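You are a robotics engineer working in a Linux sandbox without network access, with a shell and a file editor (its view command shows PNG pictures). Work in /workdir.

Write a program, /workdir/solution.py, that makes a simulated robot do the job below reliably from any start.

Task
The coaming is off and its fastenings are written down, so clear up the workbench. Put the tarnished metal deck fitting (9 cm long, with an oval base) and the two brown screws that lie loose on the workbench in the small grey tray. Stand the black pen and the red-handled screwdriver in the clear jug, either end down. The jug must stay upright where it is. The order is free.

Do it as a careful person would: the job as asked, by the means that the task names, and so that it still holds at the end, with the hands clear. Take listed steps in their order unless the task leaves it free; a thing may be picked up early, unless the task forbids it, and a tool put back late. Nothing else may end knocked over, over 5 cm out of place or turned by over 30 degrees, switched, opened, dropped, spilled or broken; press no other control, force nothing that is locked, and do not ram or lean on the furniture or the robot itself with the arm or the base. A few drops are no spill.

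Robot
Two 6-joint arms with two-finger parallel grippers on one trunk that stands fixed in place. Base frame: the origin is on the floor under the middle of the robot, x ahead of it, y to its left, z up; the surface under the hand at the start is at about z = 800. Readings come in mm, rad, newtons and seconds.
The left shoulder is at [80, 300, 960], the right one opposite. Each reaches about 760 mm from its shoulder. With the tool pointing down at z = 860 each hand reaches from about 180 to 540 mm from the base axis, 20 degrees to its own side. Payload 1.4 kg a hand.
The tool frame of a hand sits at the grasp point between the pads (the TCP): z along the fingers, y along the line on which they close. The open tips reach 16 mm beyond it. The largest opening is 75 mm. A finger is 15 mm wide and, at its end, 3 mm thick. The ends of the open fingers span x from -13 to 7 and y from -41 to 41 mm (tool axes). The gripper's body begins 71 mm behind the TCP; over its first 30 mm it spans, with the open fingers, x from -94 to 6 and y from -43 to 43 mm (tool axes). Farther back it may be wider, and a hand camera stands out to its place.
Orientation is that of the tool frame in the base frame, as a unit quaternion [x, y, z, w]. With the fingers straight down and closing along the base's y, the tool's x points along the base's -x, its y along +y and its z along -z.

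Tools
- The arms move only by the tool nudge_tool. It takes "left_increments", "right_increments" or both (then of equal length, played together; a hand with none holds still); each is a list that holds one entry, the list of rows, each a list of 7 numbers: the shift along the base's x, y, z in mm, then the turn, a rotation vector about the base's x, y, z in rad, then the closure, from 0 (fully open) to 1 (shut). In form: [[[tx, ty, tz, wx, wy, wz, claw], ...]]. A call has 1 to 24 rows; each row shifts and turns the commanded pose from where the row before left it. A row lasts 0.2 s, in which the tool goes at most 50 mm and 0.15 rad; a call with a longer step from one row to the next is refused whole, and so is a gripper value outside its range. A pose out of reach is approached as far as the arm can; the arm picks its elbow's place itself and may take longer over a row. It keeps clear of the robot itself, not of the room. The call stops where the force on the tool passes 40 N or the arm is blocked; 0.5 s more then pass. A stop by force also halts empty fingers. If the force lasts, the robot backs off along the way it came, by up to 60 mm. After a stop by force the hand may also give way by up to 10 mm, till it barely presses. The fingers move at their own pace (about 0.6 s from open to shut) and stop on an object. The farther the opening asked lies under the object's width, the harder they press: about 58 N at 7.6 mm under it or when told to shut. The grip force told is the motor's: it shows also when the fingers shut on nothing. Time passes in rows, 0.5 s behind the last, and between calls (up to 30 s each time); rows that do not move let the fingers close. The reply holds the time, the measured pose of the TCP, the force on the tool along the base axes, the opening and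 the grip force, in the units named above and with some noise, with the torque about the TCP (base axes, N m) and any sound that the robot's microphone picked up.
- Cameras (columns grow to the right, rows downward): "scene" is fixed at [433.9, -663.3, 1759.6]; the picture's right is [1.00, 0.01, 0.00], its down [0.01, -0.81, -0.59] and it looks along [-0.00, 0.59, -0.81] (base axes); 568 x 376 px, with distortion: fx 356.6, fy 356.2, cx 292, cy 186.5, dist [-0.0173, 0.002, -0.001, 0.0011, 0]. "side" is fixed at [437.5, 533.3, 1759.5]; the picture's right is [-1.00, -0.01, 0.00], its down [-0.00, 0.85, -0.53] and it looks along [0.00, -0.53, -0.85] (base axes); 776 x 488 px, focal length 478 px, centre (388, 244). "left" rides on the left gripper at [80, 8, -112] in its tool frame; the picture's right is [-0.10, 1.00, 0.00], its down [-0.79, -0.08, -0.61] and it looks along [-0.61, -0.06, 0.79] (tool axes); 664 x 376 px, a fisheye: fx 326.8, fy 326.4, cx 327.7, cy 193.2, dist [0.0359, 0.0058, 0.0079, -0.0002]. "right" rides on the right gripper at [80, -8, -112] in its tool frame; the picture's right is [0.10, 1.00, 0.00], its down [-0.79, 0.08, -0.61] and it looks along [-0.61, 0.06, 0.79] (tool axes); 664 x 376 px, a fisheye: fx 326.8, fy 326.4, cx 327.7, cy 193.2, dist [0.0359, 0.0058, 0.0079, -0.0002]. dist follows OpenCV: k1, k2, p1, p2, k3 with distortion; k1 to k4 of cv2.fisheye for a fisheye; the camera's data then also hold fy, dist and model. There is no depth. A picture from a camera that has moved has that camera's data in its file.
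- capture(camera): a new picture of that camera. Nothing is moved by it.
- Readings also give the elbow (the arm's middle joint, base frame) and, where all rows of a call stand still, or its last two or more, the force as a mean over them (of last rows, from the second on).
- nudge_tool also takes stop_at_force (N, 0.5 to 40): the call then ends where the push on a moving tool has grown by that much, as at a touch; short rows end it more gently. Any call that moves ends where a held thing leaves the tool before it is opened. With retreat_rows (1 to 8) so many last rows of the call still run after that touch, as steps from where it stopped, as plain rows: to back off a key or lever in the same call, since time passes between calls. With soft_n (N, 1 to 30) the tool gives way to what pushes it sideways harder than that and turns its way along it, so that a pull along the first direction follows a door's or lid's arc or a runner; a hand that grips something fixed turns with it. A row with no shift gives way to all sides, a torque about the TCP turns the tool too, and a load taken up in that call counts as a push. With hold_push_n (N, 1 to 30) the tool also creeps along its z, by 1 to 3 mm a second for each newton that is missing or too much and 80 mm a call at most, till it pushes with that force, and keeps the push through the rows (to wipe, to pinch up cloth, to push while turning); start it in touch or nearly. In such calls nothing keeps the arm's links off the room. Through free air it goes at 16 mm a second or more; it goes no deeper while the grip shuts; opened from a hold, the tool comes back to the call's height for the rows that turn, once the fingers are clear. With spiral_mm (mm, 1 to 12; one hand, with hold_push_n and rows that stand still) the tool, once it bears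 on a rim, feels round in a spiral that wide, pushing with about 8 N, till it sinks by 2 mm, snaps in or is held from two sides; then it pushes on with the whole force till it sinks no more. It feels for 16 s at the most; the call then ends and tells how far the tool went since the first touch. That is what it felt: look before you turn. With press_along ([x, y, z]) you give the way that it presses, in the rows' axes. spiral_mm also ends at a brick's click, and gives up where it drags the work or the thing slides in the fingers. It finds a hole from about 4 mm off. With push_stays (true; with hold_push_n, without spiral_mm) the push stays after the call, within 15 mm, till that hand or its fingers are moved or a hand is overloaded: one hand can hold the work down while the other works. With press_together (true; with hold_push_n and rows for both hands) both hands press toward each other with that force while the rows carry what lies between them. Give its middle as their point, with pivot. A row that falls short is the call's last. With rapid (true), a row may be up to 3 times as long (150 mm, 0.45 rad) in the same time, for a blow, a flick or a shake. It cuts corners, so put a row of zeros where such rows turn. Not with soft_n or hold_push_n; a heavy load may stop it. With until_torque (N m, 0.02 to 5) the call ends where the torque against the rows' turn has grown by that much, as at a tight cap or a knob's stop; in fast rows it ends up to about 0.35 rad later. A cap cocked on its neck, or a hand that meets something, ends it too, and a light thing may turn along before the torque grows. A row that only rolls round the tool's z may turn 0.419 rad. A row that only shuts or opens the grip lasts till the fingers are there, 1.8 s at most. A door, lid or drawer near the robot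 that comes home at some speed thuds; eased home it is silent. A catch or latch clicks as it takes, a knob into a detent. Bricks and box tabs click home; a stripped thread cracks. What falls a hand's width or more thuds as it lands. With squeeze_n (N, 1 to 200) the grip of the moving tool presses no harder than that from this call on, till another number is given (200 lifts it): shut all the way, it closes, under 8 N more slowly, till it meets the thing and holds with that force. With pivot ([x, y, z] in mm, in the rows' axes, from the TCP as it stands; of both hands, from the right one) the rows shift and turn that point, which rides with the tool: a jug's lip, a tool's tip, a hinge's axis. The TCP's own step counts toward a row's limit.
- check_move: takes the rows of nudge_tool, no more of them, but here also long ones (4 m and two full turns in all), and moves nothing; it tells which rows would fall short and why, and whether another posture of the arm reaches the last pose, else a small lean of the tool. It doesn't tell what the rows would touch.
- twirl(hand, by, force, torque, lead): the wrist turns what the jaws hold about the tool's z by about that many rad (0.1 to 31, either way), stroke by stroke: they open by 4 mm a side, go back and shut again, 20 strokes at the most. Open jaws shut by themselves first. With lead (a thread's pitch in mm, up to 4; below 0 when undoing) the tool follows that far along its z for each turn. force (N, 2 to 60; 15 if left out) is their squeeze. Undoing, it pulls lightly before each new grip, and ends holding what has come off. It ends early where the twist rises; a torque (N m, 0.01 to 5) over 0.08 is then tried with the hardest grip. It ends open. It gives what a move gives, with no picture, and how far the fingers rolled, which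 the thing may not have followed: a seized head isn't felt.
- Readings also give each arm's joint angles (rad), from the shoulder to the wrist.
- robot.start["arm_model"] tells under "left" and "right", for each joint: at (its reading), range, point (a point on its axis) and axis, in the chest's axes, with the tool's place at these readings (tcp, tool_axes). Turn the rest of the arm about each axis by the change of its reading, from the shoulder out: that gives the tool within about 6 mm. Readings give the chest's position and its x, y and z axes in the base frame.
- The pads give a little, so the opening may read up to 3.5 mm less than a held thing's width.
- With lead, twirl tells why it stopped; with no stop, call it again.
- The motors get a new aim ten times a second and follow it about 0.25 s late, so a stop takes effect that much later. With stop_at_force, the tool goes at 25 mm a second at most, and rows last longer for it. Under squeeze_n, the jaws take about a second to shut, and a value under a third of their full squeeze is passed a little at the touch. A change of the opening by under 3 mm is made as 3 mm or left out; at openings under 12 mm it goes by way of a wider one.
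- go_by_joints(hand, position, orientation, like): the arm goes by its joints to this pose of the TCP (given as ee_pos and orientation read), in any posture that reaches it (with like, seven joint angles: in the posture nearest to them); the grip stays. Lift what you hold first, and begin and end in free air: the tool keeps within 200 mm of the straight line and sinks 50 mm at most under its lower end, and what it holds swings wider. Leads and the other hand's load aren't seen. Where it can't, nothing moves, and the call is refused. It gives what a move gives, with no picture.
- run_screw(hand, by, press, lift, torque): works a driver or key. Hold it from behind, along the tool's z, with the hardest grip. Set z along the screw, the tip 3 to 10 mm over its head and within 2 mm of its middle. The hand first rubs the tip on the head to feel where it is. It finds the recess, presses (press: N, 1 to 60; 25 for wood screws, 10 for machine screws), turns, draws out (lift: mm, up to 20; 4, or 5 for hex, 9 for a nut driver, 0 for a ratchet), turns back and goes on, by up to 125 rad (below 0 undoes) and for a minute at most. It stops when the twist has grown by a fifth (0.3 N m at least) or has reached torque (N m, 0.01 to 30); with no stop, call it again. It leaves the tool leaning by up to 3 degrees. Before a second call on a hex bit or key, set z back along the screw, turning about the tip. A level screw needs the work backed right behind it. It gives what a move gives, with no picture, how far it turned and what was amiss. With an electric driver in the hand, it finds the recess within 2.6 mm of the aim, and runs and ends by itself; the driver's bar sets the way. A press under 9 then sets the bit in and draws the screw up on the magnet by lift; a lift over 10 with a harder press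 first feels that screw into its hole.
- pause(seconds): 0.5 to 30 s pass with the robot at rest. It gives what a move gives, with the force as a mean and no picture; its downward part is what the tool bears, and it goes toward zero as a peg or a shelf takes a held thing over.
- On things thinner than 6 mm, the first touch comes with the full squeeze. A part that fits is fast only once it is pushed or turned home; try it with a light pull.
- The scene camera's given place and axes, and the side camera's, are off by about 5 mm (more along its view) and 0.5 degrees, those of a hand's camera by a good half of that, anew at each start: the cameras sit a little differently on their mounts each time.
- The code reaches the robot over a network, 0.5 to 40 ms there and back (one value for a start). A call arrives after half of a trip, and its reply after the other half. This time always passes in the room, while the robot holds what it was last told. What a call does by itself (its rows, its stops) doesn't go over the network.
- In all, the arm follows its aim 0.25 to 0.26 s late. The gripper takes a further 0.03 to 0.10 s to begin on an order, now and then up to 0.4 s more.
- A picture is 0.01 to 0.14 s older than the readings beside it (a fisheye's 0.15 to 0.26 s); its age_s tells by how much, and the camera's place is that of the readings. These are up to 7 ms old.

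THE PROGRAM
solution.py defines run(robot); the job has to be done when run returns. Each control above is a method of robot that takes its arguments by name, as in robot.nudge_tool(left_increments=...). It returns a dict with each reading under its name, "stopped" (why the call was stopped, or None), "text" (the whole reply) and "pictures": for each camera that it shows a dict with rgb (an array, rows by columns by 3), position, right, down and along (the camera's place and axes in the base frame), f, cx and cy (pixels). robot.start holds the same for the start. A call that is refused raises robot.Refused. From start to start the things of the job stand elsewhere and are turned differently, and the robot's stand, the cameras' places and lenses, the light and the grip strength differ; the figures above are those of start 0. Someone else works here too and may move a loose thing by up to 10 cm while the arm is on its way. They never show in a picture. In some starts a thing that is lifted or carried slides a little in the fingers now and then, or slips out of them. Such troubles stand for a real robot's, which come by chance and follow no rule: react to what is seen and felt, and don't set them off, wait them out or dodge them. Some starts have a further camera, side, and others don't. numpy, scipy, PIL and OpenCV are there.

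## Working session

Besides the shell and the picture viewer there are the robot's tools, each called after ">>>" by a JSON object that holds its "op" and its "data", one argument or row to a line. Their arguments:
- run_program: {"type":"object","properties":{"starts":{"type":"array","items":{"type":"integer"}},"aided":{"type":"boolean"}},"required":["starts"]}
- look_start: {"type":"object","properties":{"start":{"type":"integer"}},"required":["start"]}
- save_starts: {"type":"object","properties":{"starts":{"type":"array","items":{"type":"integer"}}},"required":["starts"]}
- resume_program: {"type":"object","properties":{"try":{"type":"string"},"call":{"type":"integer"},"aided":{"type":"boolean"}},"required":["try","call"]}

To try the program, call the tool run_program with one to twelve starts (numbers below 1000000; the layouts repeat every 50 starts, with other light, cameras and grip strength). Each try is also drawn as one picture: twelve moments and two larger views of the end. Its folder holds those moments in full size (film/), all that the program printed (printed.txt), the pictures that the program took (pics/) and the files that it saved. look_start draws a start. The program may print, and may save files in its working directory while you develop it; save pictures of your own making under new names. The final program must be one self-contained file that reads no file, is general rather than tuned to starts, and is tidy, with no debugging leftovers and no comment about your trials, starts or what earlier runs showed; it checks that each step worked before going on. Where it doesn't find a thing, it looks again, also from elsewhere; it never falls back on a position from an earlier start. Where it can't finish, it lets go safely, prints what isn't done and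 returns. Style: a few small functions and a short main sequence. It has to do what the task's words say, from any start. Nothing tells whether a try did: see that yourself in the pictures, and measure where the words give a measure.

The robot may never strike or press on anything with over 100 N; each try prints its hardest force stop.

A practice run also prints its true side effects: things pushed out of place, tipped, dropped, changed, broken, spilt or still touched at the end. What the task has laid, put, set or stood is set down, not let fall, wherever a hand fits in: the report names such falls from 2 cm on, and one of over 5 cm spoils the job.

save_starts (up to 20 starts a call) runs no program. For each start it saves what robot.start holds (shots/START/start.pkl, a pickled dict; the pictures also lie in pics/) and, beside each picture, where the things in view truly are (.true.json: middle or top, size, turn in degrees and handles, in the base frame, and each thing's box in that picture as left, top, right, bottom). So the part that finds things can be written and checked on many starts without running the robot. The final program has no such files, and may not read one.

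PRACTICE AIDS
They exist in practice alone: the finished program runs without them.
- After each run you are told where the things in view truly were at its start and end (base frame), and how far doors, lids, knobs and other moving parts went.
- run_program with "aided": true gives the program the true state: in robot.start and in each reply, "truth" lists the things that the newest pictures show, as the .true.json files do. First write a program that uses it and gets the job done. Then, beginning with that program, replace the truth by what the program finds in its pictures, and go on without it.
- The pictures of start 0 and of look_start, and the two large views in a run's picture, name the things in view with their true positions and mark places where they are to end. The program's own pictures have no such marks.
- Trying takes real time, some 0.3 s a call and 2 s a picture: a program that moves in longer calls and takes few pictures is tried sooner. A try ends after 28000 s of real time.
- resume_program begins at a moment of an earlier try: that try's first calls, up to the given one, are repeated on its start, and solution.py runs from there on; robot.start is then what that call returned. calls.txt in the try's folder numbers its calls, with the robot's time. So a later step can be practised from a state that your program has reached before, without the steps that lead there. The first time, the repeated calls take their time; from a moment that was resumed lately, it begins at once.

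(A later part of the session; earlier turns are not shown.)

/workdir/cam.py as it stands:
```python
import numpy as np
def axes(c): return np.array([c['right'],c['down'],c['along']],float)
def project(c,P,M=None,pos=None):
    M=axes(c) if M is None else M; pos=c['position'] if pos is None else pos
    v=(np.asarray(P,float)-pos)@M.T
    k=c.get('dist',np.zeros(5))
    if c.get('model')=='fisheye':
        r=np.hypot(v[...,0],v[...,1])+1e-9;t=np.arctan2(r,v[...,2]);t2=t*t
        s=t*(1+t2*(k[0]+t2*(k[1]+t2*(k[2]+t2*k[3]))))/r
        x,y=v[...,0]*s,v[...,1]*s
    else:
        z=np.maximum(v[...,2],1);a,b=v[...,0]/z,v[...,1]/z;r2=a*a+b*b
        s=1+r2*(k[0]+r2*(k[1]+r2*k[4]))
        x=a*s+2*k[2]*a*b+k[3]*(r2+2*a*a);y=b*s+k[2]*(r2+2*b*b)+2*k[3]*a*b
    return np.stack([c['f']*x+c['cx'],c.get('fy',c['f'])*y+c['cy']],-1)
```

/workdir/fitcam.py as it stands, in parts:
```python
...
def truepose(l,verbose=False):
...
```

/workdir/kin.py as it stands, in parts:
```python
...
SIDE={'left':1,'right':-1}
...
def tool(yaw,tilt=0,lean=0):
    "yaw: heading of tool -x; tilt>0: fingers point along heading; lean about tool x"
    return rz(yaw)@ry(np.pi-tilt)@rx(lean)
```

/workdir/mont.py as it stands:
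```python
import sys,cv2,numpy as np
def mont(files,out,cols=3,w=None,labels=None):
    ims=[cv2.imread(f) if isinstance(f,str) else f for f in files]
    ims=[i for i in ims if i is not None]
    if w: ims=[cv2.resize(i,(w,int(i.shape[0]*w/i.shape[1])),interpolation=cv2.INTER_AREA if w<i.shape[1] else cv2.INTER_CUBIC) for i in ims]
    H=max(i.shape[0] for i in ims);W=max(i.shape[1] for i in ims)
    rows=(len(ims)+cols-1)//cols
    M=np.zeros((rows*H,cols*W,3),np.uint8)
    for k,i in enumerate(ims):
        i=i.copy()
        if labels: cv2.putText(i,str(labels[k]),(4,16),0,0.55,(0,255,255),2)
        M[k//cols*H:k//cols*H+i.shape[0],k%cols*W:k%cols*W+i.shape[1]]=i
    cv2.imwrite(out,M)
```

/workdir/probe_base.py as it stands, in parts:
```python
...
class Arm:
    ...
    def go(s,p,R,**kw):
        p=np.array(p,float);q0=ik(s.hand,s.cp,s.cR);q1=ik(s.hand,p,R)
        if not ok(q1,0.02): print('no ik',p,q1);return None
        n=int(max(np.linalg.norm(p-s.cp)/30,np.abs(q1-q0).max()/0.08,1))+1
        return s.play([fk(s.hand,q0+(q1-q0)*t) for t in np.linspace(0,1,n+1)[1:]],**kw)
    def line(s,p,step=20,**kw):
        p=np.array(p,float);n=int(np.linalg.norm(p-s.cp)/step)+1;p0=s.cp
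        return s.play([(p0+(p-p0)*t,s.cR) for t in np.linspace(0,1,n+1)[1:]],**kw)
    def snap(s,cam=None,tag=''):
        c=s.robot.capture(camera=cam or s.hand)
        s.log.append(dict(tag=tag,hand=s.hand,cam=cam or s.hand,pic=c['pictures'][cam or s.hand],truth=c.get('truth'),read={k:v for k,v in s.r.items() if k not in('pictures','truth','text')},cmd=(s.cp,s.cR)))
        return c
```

View /workdir/v/a.png

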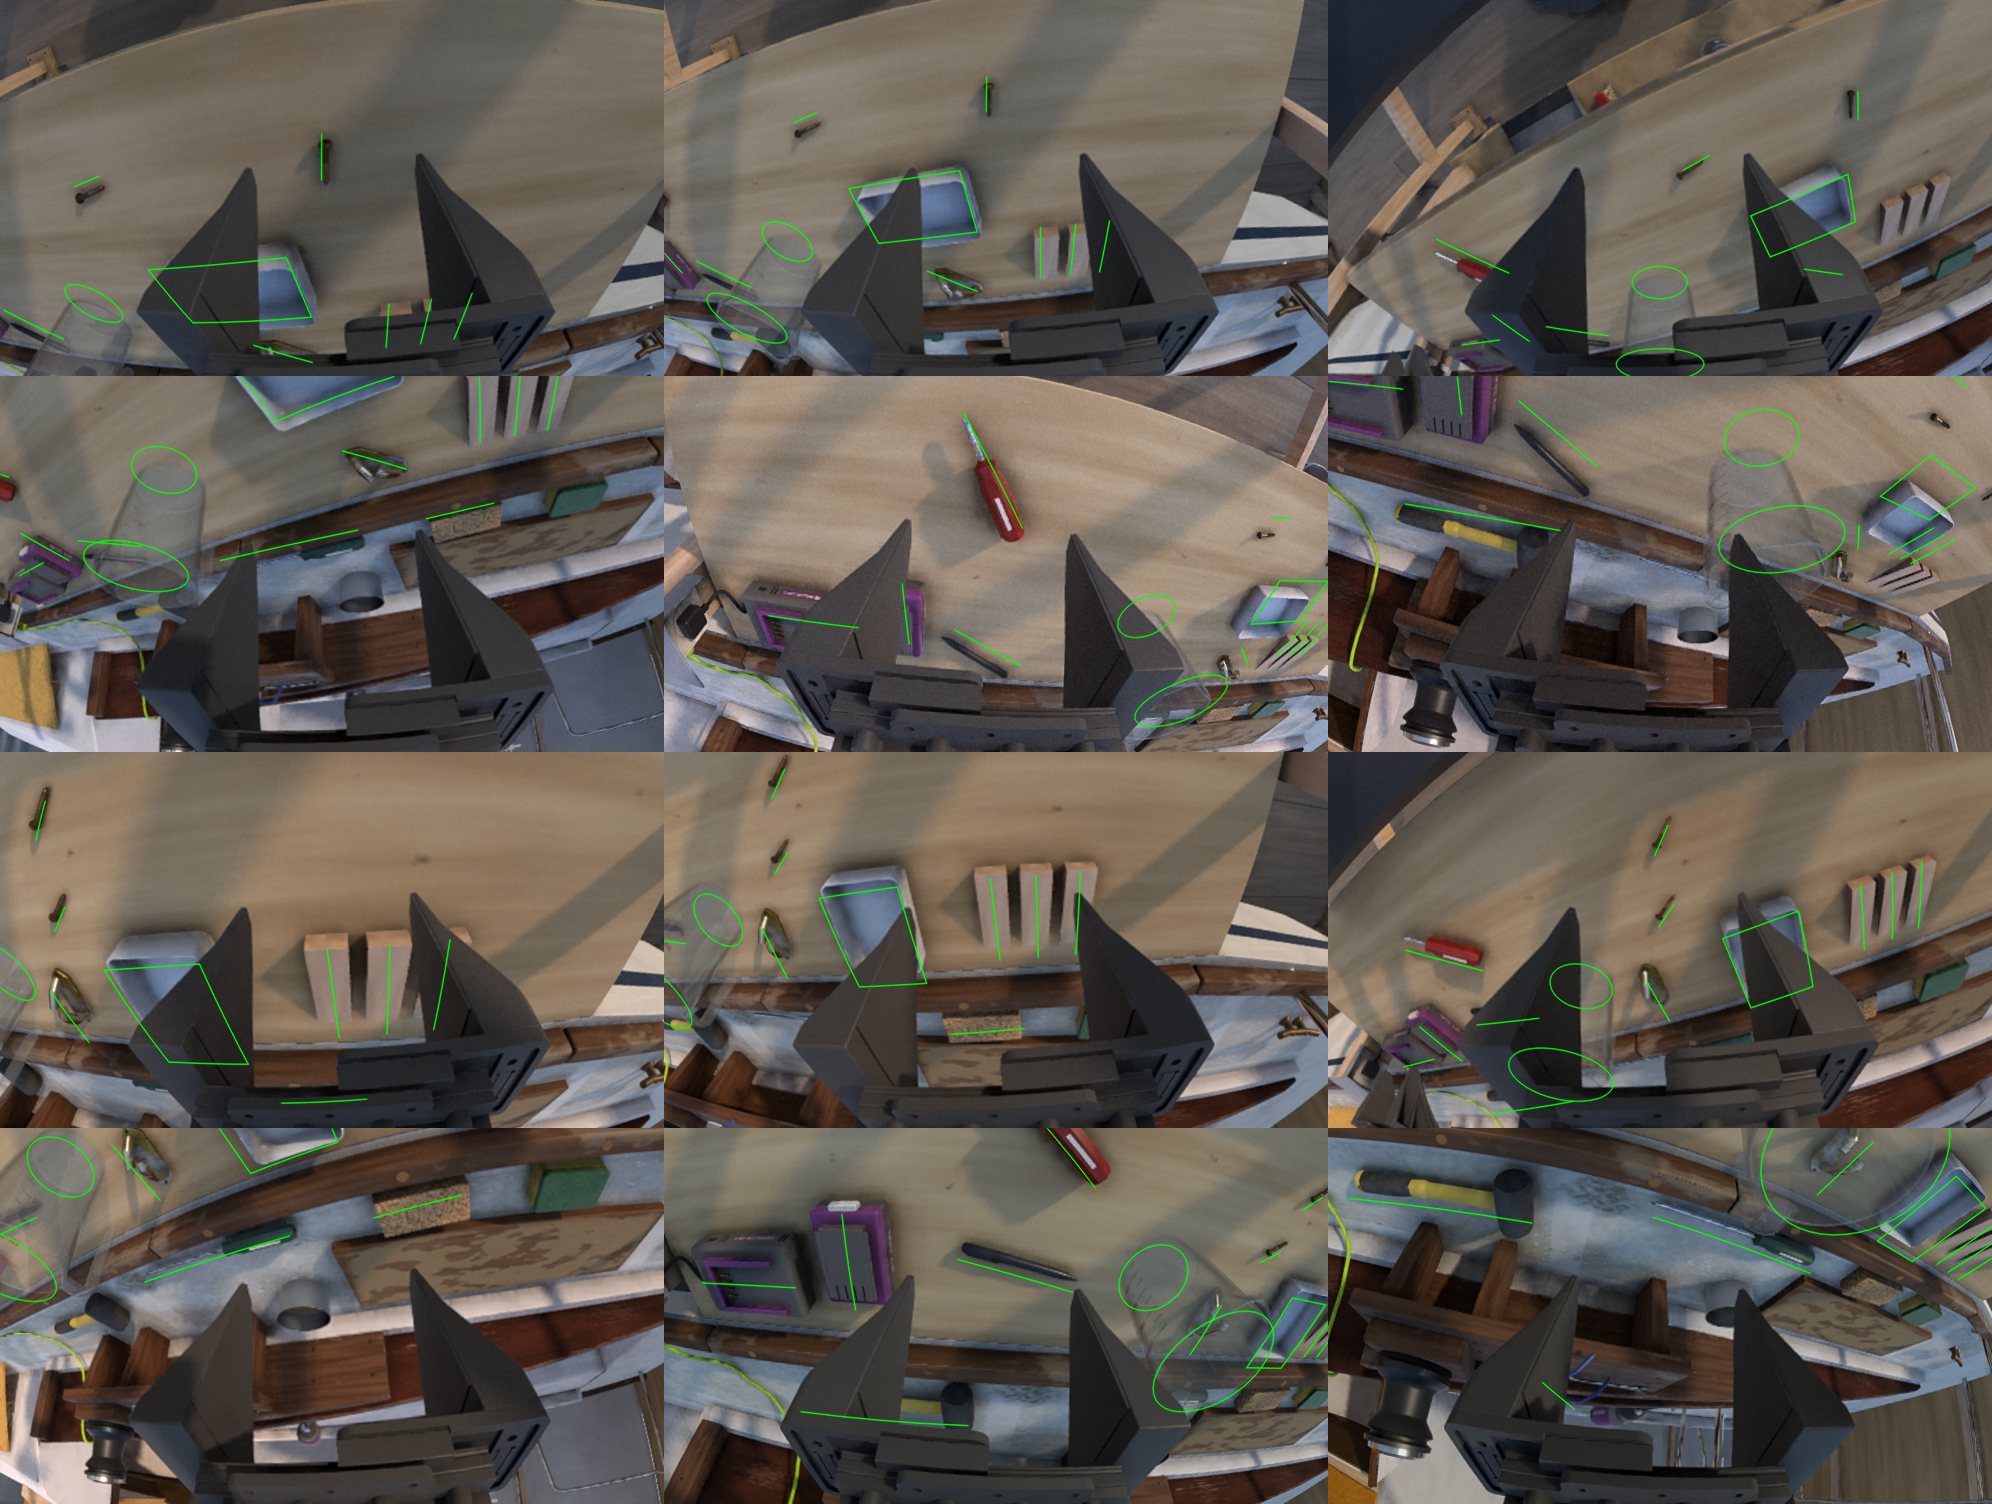

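```bash
cd /workdir; python3 - <<'E'
from fitcam import *
import json
for s in range(0,24):
    d=pickle.load(open(f'shots/{s}/start.pkl','rb'))
    out=''
    for h in SIDE:
        l=dict(pic=d['pictures'][h],truth=json.load(open(f'shots/{s}/pics/000_{h}.true.json'))['things'],cam=h,read=d)
        r=truepose(l)
        if r is None: continue
        out+=f"{h} rot {np.round(np.degrees(r[0][:3]),1)} dp {np.round(r[0][3:],0)} rms {r[1]:.1f} n{r[2]}".ljust(70)
    print(s,out)
E
```

```text
0 left rot [-2.5 -1.1  0.4] dp [-6.  1. -1.] rms 13.3 n6                right rot [ 0.4 -0.6 -5.3] dp [-1.  6. -8.] rms 3.5 n3                
1 left rot [ 0.7 -1.6  1.6] dp [ 1. -3.  1.] rms 8.0 n6                 right rot [-1.7 -5.  -0.5] dp [-5.  3.  5.] rms 9.2 n8                
2 left rot [-1.8 -0.7 -4. ] dp [ 5.  1. -9.] rms 9.4 n5                 right rot [ 0.8  0.7 -0.2] dp [ 3.  4. -3.] rms 4.9 n9                
3 left rot [-1.8 -4.2  1.5] dp [-3. -2. -1.] rms 5.6 n7                 right rot [-2.  -0.3 -1.9] dp [-0.  3. -5.] rms 8.0 n7                
4 left rot [ 1.8 -1.4 -1.8] dp [-6. -4. -4.] rms 7.2 n8                 right rot [0.8 3.4 3.3] dp [-1. -2.  2.] rms 4.1 n7                   
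5 left rot [0.7 1.4 5. ] dp [ 4. -4. -9.] rms 8.1 n4                    right rot [1.5 2.7 0.9] dp [ 3.  2. -0.] rms 2.1 n8                   
6 left rot [-1.6  2.8  0.5] dp [ 0.  4. 15.] rms 3.9 n6                 right rot [ 1.4 -1.2  0.5] dp [ 3. -0. -4.] rms 3.8 n8                
7 left rot [-1.2  5.2 -0.8] dp [ 1. -3.  2.] rms 17.3 n6                right rot [ 1.7 -1.3  2.3] dp [ 4. -4. -5.] rms 8.0 n8                
8 left rot [ 0.2 -2.2  1.8] dp [-2. -3. -7.] rms 6.0 n6                 right rot [ 0.6  1.2 -2.1] dp [ 3. -1. -3.] rms 3.7 n6                
9 left rot [ 0.9 -0.8 -0.6] dp [-1. -1.  3.] rms 9.1 n7                 right rot [ 0.3  1.6 -1.4] dp [-2. -4.  5.] rms 3.4 n7                
10 left rot [-1.5 -1.6 -3.2] dp [-5. -6.  2.] rms 4.9 n7                 right rot [0.  3.7 0.1] dp [ 7. -3. -1.] rms 7.2 n9                   
11 left rot [-1.8 -4.4  1.6] dp [ 6. -0. -3.] rms 4.6 n5                 right rot [-0.4  0.1  2.5] dp [ 1. -2. -0.] rms 11.5 n9               
12 left rot [-2.   3.8  5.9] dp [-1.  3. -2.] rms 5.2 n7                 right rot [-1.4 -2.1 -2. ] dp [ 3. -0.  3.] rms 10.7 n9               
13 left rot [-3.6 -3.5  2.2] dp [-2.  3. -4.] rms 8.1 n7                 right rot [-0.2  0.3  4.7] dp [ -6. -13.  -8.] rms 16.7 n5            
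14 left rot [-1.5  1.8 -1.7] dp [-2.  0.  3.] rms 11.9 n5                right rot [0.7 0.3 0.4] dp [ 3.  2. -1.] rms 3.0 n8                   
15 left rot [ 0.2 -1.2 -1. ] dp [ 5.  4. -6.] rms 11.0 n7                right rot [1.4 0.5 1.4] dp [ 4. -2.  0.] rms 2.5 n8                   
16 left rot [-0.7 -3.9  1.5] dp [-1.  1. -3.] rms 5.6 n7                 right rot [-1.3 -0.5  0.4] dp [ 1.  5. -1.] rms 6.7 n8                
17 left rot [-1.3 -6.6 -1.5] dp [-1. -1. -1.] rms 6.6 n7                 right rot [-1.6  1.2  0.8] dp [  2.   5. -10.] rms 5.9 n7             
18 left rot [ 2.8  1.9 -3.9] dp [ 4. -0. -4.] rms 12.2 n6                right rot [-1.  -0.2 -2.1] dp [-12.  -4.  15.] rms 7.6 n8             
19 left rot [-1.5 -2.7 -2. ] dp [-0. -1. -0.] rms 7.2 n7                 right rot [-0.6 -0.5  0.7] dp [3. 1. 2.] rms 4.8 n9                   
20 left rot [2.8 3.4 0.8] dp [ 3. -7.  3.] rms 7.5 n4                    right rot [-0.  -3.6  0.1] dp [-0.  3. -1.] rms 15.8 n9               
21 left rot [-1.  -4.4  1.4] dp [  4.  -2. -13.] rms 17.4 n4             right rot [ 3.7  0.1 -0.9] dp [-1.  2. -4.] rms 4.5 n9                
22 left rot [ 2.2  0.6 -4.9] dp [-0.  0.  3.] rms 9.3 n5                 right rot [-0.8  4.9  4.1] dp [12.  3. -8.] rms 4.8 n9                
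23 left rot [-0.1  0.5 -0.9] dp [-8. -1.  5.] rms 12.0 n7                right rot [-1.8 -3.4  4.4] dp [-8. -1. -3.] rms 7.7 n10               
```

```bash
cd /workdir; cat > probe1.py <<'E'
def run(robot):
    log=[];D=np.radians
    A={h:Arm(robot,h,log) for h in SIDE};L,R=A['left'],A['right']
    T={t['name']:t for t in robot.start['truth']}
    for h,a in A.items(): a.line(a.p+[0,0,110])
    f=np.array(T['fairlead']['centre'])
    for d,yaw,tilt in [((-10,0,70),0,5),((0,30,60),-70,10),((0,-10,60),60,10),((-20,0,30),-10,25)]:
        if L.go(f+d,tool(D(yaw),D(tilt))): robot.pause(seconds=.5);L.snap(tag='fair')
    L.line(L.p+[0,0,100]);L.go([350,300,1000],tool(0,0))
    j=np.array(T['measuring jug']['centre'])-[20,0,72]
    for d,yaw,tilt in [((-70,-30,190),25,0),((-40,-20,210),25,12),((-40,-20,260),25,30),((0,0,270),25,45),((0,0,190),25,25)]:
        if R.go(j+d,tool(D(yaw),D(tilt))): robot.pause(seconds=.5);R.snap(tag='jug')
    R.go([350,-250,1000],tool(0,0))
    L.go([300,230,1100],tool(D(-80),D(60)))
    for yaw,claw in ((0,0),(0,.8),(-80,0),(-80,.8)):
        R.go([340,-60,940],tool(D(yaw),D(0)),claw=claw);robot.pause(seconds=.5);L.snap(tag='other');log[-1]['other']=(R.p,R.R);R.snap(tag='own')
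    pickle.dump(log,open('log.pkl','wb'))
E
cat kin.py probe_base.py probe1.py > solution.py
```

```text
(no output)
```

>>> {"op": "run_program", "data": {
  "starts": [7],
  "aided": true
}}

```text
start 7: the program ran to its end; ended at 52 s after 43 calls; force stops 0; side effects: none; picture: runs/005_start7/film.png
truly, at the start (base frame, mm): red screwdriver middle [418.0, -237.0, 813.0], turned -71.0 degrees; measuring jug middle [495.0, -50.0, 872.0], turned 0.0 degrees; black pen middle [542.0, -266.0, 806.0], turned -49.0 degrees; old bronze screw middle [270.0, 44.0, 805.0], turned 115.0 degrees; screw tray middle [394.0, 206.0, 816.0], turned -109.0 degrees; old bronze screw middle [233.0, 159.0, 805.0], turned 15.0 degrees; fairlead middle [518.0, 143.0, 820.0], turned 95.0 degrees; spare pack release button middle [423.0, -390.0, 825.0], slid to -0.0 (shut 0.0, open 4.0); battery pack middle [480.0, -390.0, 822.0], turned 180.0 degrees; wooden wedge middle [520.0, 340.0, 809.0], turned -180.0 degrees; wooden wedge middle [520.0, 386.0, 809.0], turned -180.0 degrees; wooden wedge middle [520.0, 432.0, 809.0], turned -180.0 degrees; aft toe rail middle [638.0, 293.0, 819.0], turned 90.0 degrees; forward toe rail middle [638.0, -352.0, 819.0], turned 90.0 degrees; battery charger middle [510.0, -535.0, 824.0], turned 90.0 degrees; sanding block middle [705.0, 310.0, 815.0], turned 92.0 degrees
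truly, at the end (base frame, mm): red screwdriver middle [418.0, -237.0, 813.0], turned -71.0 degrees; measuring jug middle [495.0, -50.0, 872.0], turned 0.0 degrees; black pen middle [542.0, -266.0, 806.0], turned -49.0 degrees; old bronze screw middle [270.0, 44.0, 805.0], turned 115.0 degrees; screw tray middle [394.0, 206.0, 816.0], turned -109.0 degrees; old bronze screw middle [233.0, 159.0, 805.0], turned 15.0 degrees; fairlead middle [518.0, 143.0, 820.0], turned 95.0 degrees; wooden wedge middle [520.0, 340.0, 809.0], turned -180.0 degrees; wooden wedge middle [520.0, 386.0, 809.0], turned -180.0 degrees; wooden wedge middle [520.0, 432.0, 809.0], turned -180.0 degrees; aft toe rail middle [638.0, 293.0, 819.0], turned 90.0 degrees; spare pack release button middle [423.0, -390.0, 825.0], slid to -0.0 (shut 0.0, open 4.0); battery pack middle [480.0, -390.0, 822.0], turned 180.0 degrees; sanding block middle [705.0, 310.0, 815.0], turned 92.0 degrees; long screwdriver middle [695.0, 19.0, 813.0], turned -92.0 degrees; forward toe rail middle [638.0, -352.0, 819.0], turned 90.0 degrees
truly, parts that move: spare pack release button slides from 0 (shut) to 4 (open) mm: -0 at the start, -0 to -0 on the way, -0 at the end
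left t 1.8 cmd [399. 300. 995.] err [-0.1 -0.7  0.1] [-0.  -0.3 -0.1] F [-3.4, 0.7, -1.7] w 75.0 []
right t 3.5 cmd [ 397. -301.  995.] err [-1.8  0.4 -5.5] [-0.   0.8  0. ] F [-3.8, -0.3, -4.0] w 75.0 []
left t 5.7 cmd [508. 143. 890.] err [ 3.8 -3.  -1.5] [-0.5 -1.2 -0. ] F [-11.6, 4.5, -2.4] w 75.0 []
left t 10.5 cmd [518. 173. 880.] err [-1.7  0.2 -6.1] [0.6 0.8 0.3] F [5.2, -1.9, 0.3] w 75.0 []
left t 18.5 cmd [518. 133. 880.] err [-0.7  1.4  1.9] [-0.3  0.3 -0.1] F [-9.9, 4.4, -0.7] w 75.0 []
left t 23.4 cmd [498. 143. 850.] err [-1.   2.  -6.4] [0.5 0.9 0.5] F [8.5, -2.6, -0.7] w 75.0 []
left t 26.1 cmd [497. 145. 944.] err [-1.1  1.6 -8.9] [0.6 0.8 0.4] F [0.4, 0.7, -2.7] w 75.0 []
left t 28.2 cmd [ 350.  300. 1000.] err [ 3.9 -3.2 -0.5] [0.3 0.  0.2] F [6.9, -0.4, 2.3] w 75.0 []
no ik [405. -80. 990.] [5.54941537e-01 8.65187283e-01 5.41563408e-01 1.73484196e+00
 1.44914069e-17 1.18609224e-01]
no ik [ 435.  -70. 1010.] [0.54802681 0.76838445 0.61542652 1.54960977 0.02317641 0.1092733 ]
right t 30.6 cmd [ 435.  -70. 1060.] err [-2.3  0.3 -9.8] [-0.7  1.4  0. ] F [-0.5, -1.3, -3.6] w 75.0 []
right t 33.2 cmd [ 475.  -50. 1070.] err [-0.3  1.3 -5.5] [-0.2  0.9 -0.1] F [3.1, 1.5, 1.4] w 75.0 []
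right t 35.9 cmd [475. -50. 990.] err [-3.3  0.1  2.7] [ 0.1 -0.7  0.2] F [-9.0, -4.9, -5.3] w 75.0 []
right t 39.1 cmd [ 350. -250. 1000.] err [ 2.9 -0.3  1.1] [-0.5 -0.1  0.3] F [5.3, 1.1, 1.5] w 75.0 []
no ik [ 300.  230. 1100.] [ 0.22575747 -0.1155651   1.63383094  1.71178013  1.04493009  1.672978  ]
right t 41.0 cmd [340. -60. 940.] err [-1.2 -2.3  1.6] [-0.2  0.1 -0.1] F [-4.5, -4.3, -1.2] w 75.0 []
right t 43.7 cmd [340. -60. 940.] err [-0.8 -1.4  1.6] [-0.2  0.  -0. ] F [-2.8, -2.7, -0.9] w 15.2 []
right t 48.8 cmd [340. -60. 940.] err [-0.9  2.3 -3.1] [-0.4  0.5  0.2] F [2.9, 2.7, 0.8] w 75.0 []
right t 51.3 cmd [340. -60. 940.] err [-0.1  1.4 -3.3] [-0.2  0.6 -0. ] F [4.1, 2.7, 0.6] w 15.4 []
```

```bash
cd /workdir; python3 - <<'E'
from ortho import *
import pickle
L=pickle.load(open('runs/005_start7/log.pkl','rb'))
ims=[l['pic']['rgb'][...,::-1] for l in L]
mont(ims[:7]+[ims[8],ims[10]],'v/a.png',3)
E
```

```text
(no output)
```

View /workdir/v/a.png

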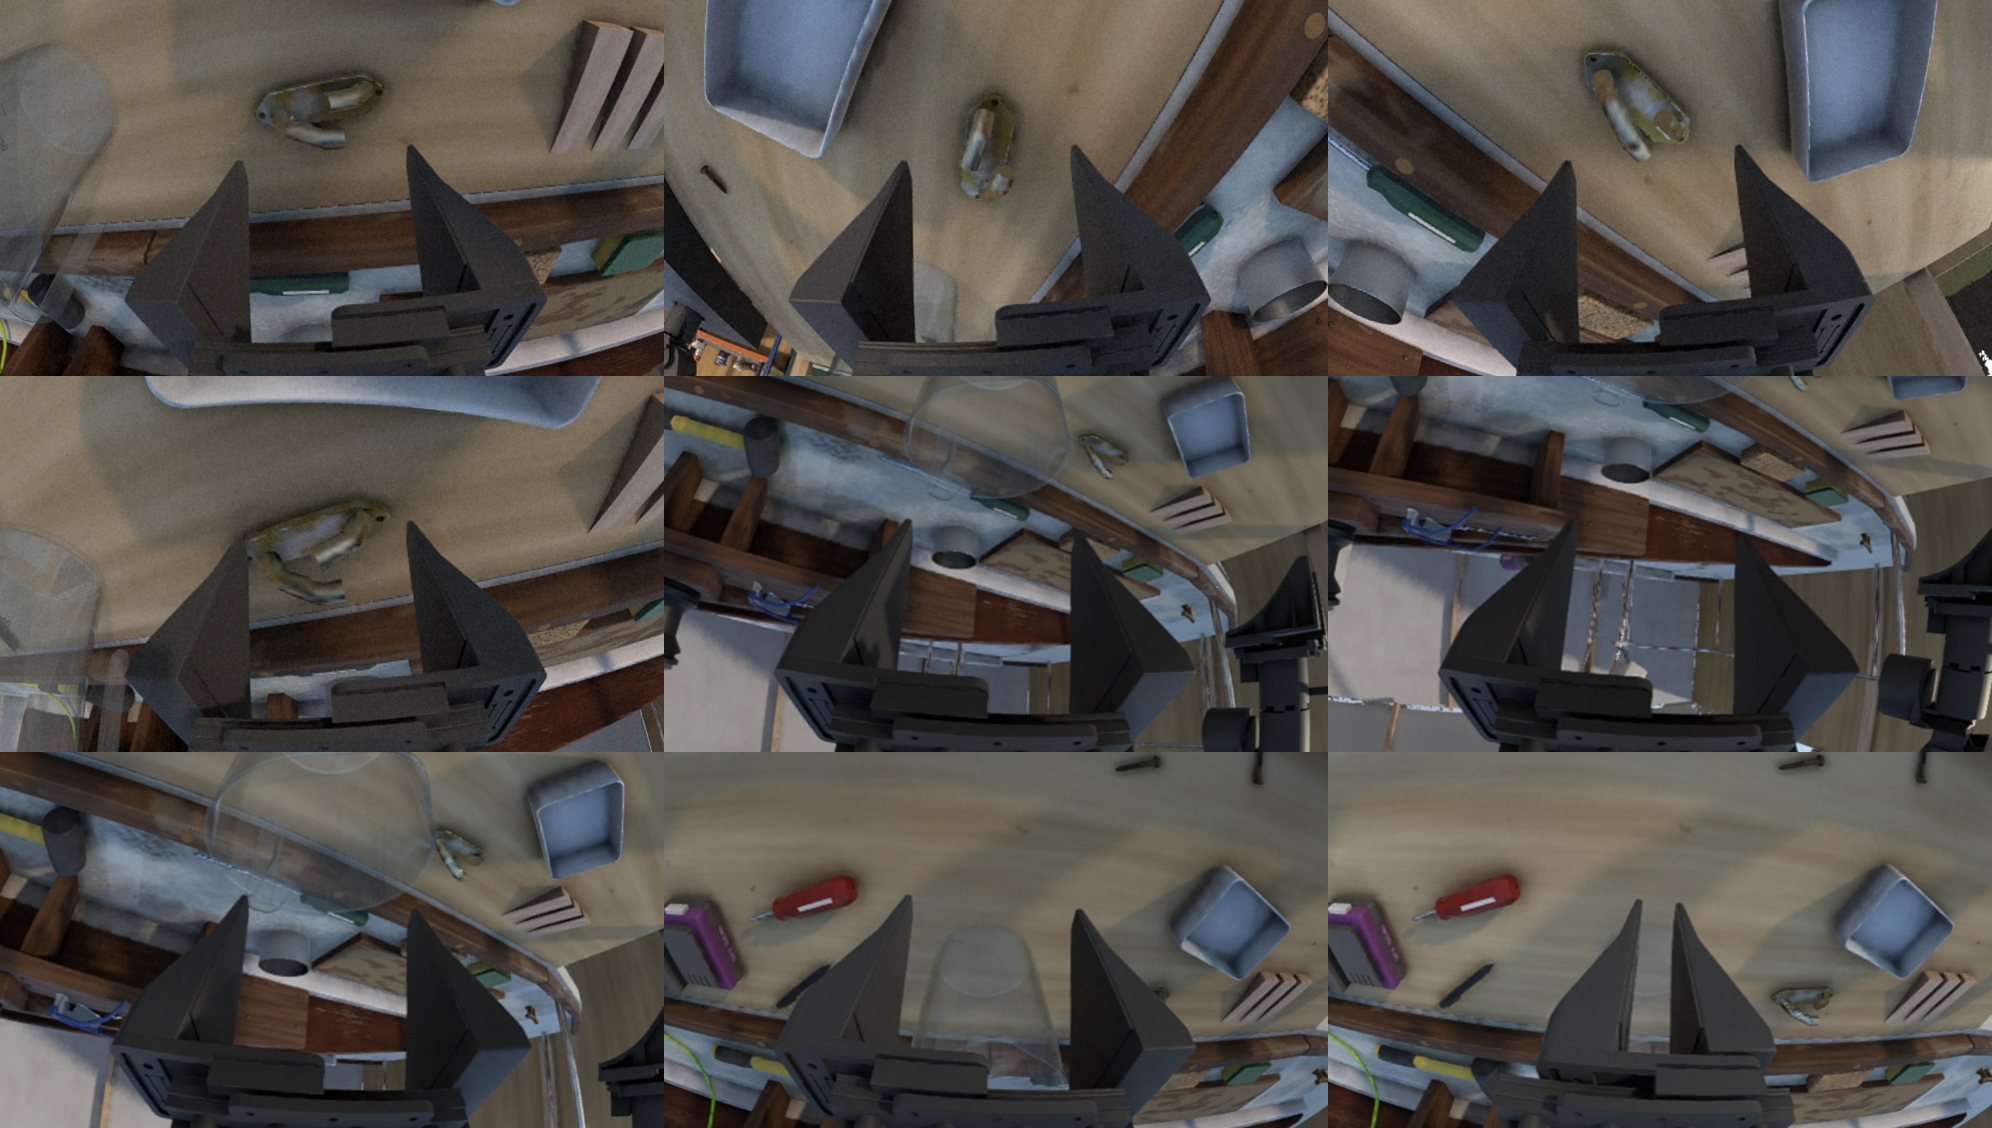

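```bash
cd /workdir; cat > probe1.py <<'E'
def run(robot):
    log=[];D=np.radians
    A={h:Arm(robot,h,log) for h in SIDE};L,R=A['left'],A['right']
    for h,a in A.items(): a.line(a.p+[0,0,100])
    L.go([290,170,1000],tool(D(-85),D(35)),claw=1)
    R.go([290,-90,980],tool(0,0))
    for z,yaw,claw in ((850,0,0),(850,0,.8),(850,-70,.8),(850,-70,0),(900,0,0),(900,90,0),(900,90,.8)):
        R.go([290,-90,z],tool(D(yaw),D(0)),claw=claw);robot.pause(seconds=.5);L.snap(tag='other');log[-1]['other']=(R.p,R.R);L.snap('scene');log[-1]['other']=(R.p,R.R)
    pickle.dump(log,open('log.pkl','wb'))
E
cat kin.py probe_base.py probe1.py > solution.py
```

```text
(no output)
```

>>> {"op": "run_program", "data": {
  "starts": [1]
}}

```text
start 1: the program ran to its end; ended at 34 s after 32 calls; force stops 0; side effects: none; picture: runs/006_start1/film.png
truly, at the start (base frame, mm): red screwdriver middle [337.0, -255.0, 813.0], turned -131.0 degrees; measuring jug middle [495.0, -100.0, 872.0], turned 0.0 degrees; black pen middle [487.0, -263.0, 806.0], turned -102.0 degrees; old bronze screw middle [414.0, 60.0, 805.0], turned -54.0 degrees; screw tray middle [517.0, 156.0, 816.0], turned 180.0 degrees; old bronze screw middle [330.0, 92.0, 805.0], turned -47.0 degrees; fairlead middle [529.0, -3.0, 820.0], turned 176.0 degrees; wooden wedge middle [520.0, 290.0, 809.0], turned -180.0 degrees; wooden wedge middle [520.0, 336.0, 809.0], turned -180.0 degrees; spare pack release button middle [423.0, -440.0, 825.0], slid to -0.0 (shut 0.0, open 4.0); wooden wedge middle [520.0, 382.0, 809.0], turned -180.0 degrees; battery pack middle [480.0, -440.0, 822.0], turned 180.0 degrees; aft toe rail middle [638.0, 243.0, 819.0], turned 90.0 degrees; forward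 toe rail middle [638.0, -402.0, 819.0], turned 90.0 degrees; battery charger middle [510.0, -585.0, 824.0], turned 90.0 degrees; sanding block middle [705.0, 260.0, 815.0], turned 92.0 degrees
truly, at the end (base frame, mm): red screwdriver middle [337.0, -255.0, 813.0], turned -131.0 degrees; measuring jug middle [495.0, -100.0, 872.0], turned 0.0 degrees; black pen middle [487.0, -263.0, 806.0], turned -102.0 degrees; old bronze screw middle [414.0, 60.0, 805.0], turned -54.0 degrees; screw tray middle [517.0, 156.0, 816.0], turned 180.0 degrees; old bronze screw middle [330.0, 92.0, 805.0], turned -47.0 degrees; fairlead middle [529.0, -3.0, 820.0], turned 176.0 degrees; wooden wedge middle [520.0, 290.0, 809.0], turned -180.0 degrees; wooden wedge middle [520.0, 336.0, 809.0], turned -180.0 degrees; wooden wedge middle [520.0, 382.0, 809.0], turned -180.0 degrees; spare pack release button middle [423.0, -440.0, 825.0], slid to -0.0 (shut 0.0, open 4.0); aft toe rail middle [638.0, 243.0, 819.0], turned 90.0 degrees; battery pack middle [480.0, -440.0, 822.0], turned 180.0 degrees; long screwdriver middle [695.0, -31.0, 813.0], turned -92.0 degrees
truly, parts that move: spare pack release button slides from 0 (shut) to 4 (open) mm: -0 at the start, -0 to -0 on the way, -0 at the end
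left t 1.8 cmd [397. 298. 986.] err [ 0.3 -0.6 -4.8] [ 0.   0.7 -0.1] F [-1.9, 0.8, -4.0] w 75.0 []
right t 3.5 cmd [ 394. -300.  985.] err [ 0.3 -0.2 -4.9] [-0.   0.6  0. ] F [-1.3, -1.1, -1.6] w 75.0 []
left t 6.9 cmd [ 290.  170. 1000.] err [ 1.5  2.7 -0.5] [0.5 0.5 0.7] F [5.0, 1.2, 3.7] w 0.0 []
right t 9.2 cmd [290. -90. 980.] err [-0.4  1.  -0.7] [0.5 1.  0.2] F [4.4, 3.6, 2.2] w 75.0 []
right t 11.2 cmd [290. -90. 850.] err [0.4 3.1 4.7] [ 1.  -0.1  0.2] F [-0.3, -0.1, 2.9] w 75.0 []
right t 13.6 cmd [290. -90. 850.] err [1.1 1.6 4.1] [ 0.6 -0.3  0.1] F [0.3, 0.3, 1.7] w 15.4 []
right t 18.2 cmd [290. -90. 850.] err [-0.7  0.9 -1.6] [0.  0.4 0.4] F [4.4, 4.2, -0.9] w 15.4 []
right t 20.7 cmd [290. -90. 850.] err [-0.5  0.7 -1.6] [-0.2  0.1  0.4] F [2.2, 1.3, -0.1] w 75.0 []
right t 25.3 cmd [290. -90. 900.] err [-0.1 -1.3  1.2] [ 0.5 -0.5 -0.8] F [-2.2, -2.4, -1.0] w 75.0 []
right t 30.6 cmd [290. -90. 900.] err [-0.1 -1.4  1.3] [ 0.1 -0.1 -0.5] F [-2.0, -2.1, 0.2] w 75.0 []
right t 33.0 cmd [290. -90. 900.] err [ 0.  -1.4  1.4] [ 0.1 -0.1 -0.5] F [-0.1, -1.4, -0.1] w 15.4 []
```

```bash
cd /workdir; python3 - <<'E'
from ortho import *
import pickle
L=pickle.load(open('runs/006_start1/log.pkl','rb'))
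ims=[]
for i in (0,2,4,6,10,12,1,3,9):
    l=L[i];c=l['pic'];p,R=l['other']
    u=project(c,p+R@[0,0,-70]);s=3 if l['cam']=='left' else 5;h=280//s
    im=cv2.warpAffine(np.ascontiguousarray(c['rgb'][...,::-1]),np.array([[s,0,280-s*u[0]],[0,s,280-s*u[1]]]),(560,560),flags=cv2.INTER_CUBIC)
    im=(255*(im/255.)**.6).astype(np.uint8)
    for q in [(0,0,0),(0,0,16),(80,-8,-112),(-94,0,-71),(6,0,-71),(-44,0,-166),(-44,0,-240),(-44,50,-71),(-44,-50,-71)]:
        v=(project(c,p+R@q)-u)*s+280;cv2.circle(im,tuple(np.round(v).astype(int)),3,(0,255,0),1)
    ims.append(im)
mont(ims,'v/a.png',3)
E
```

```text
(no output)
```

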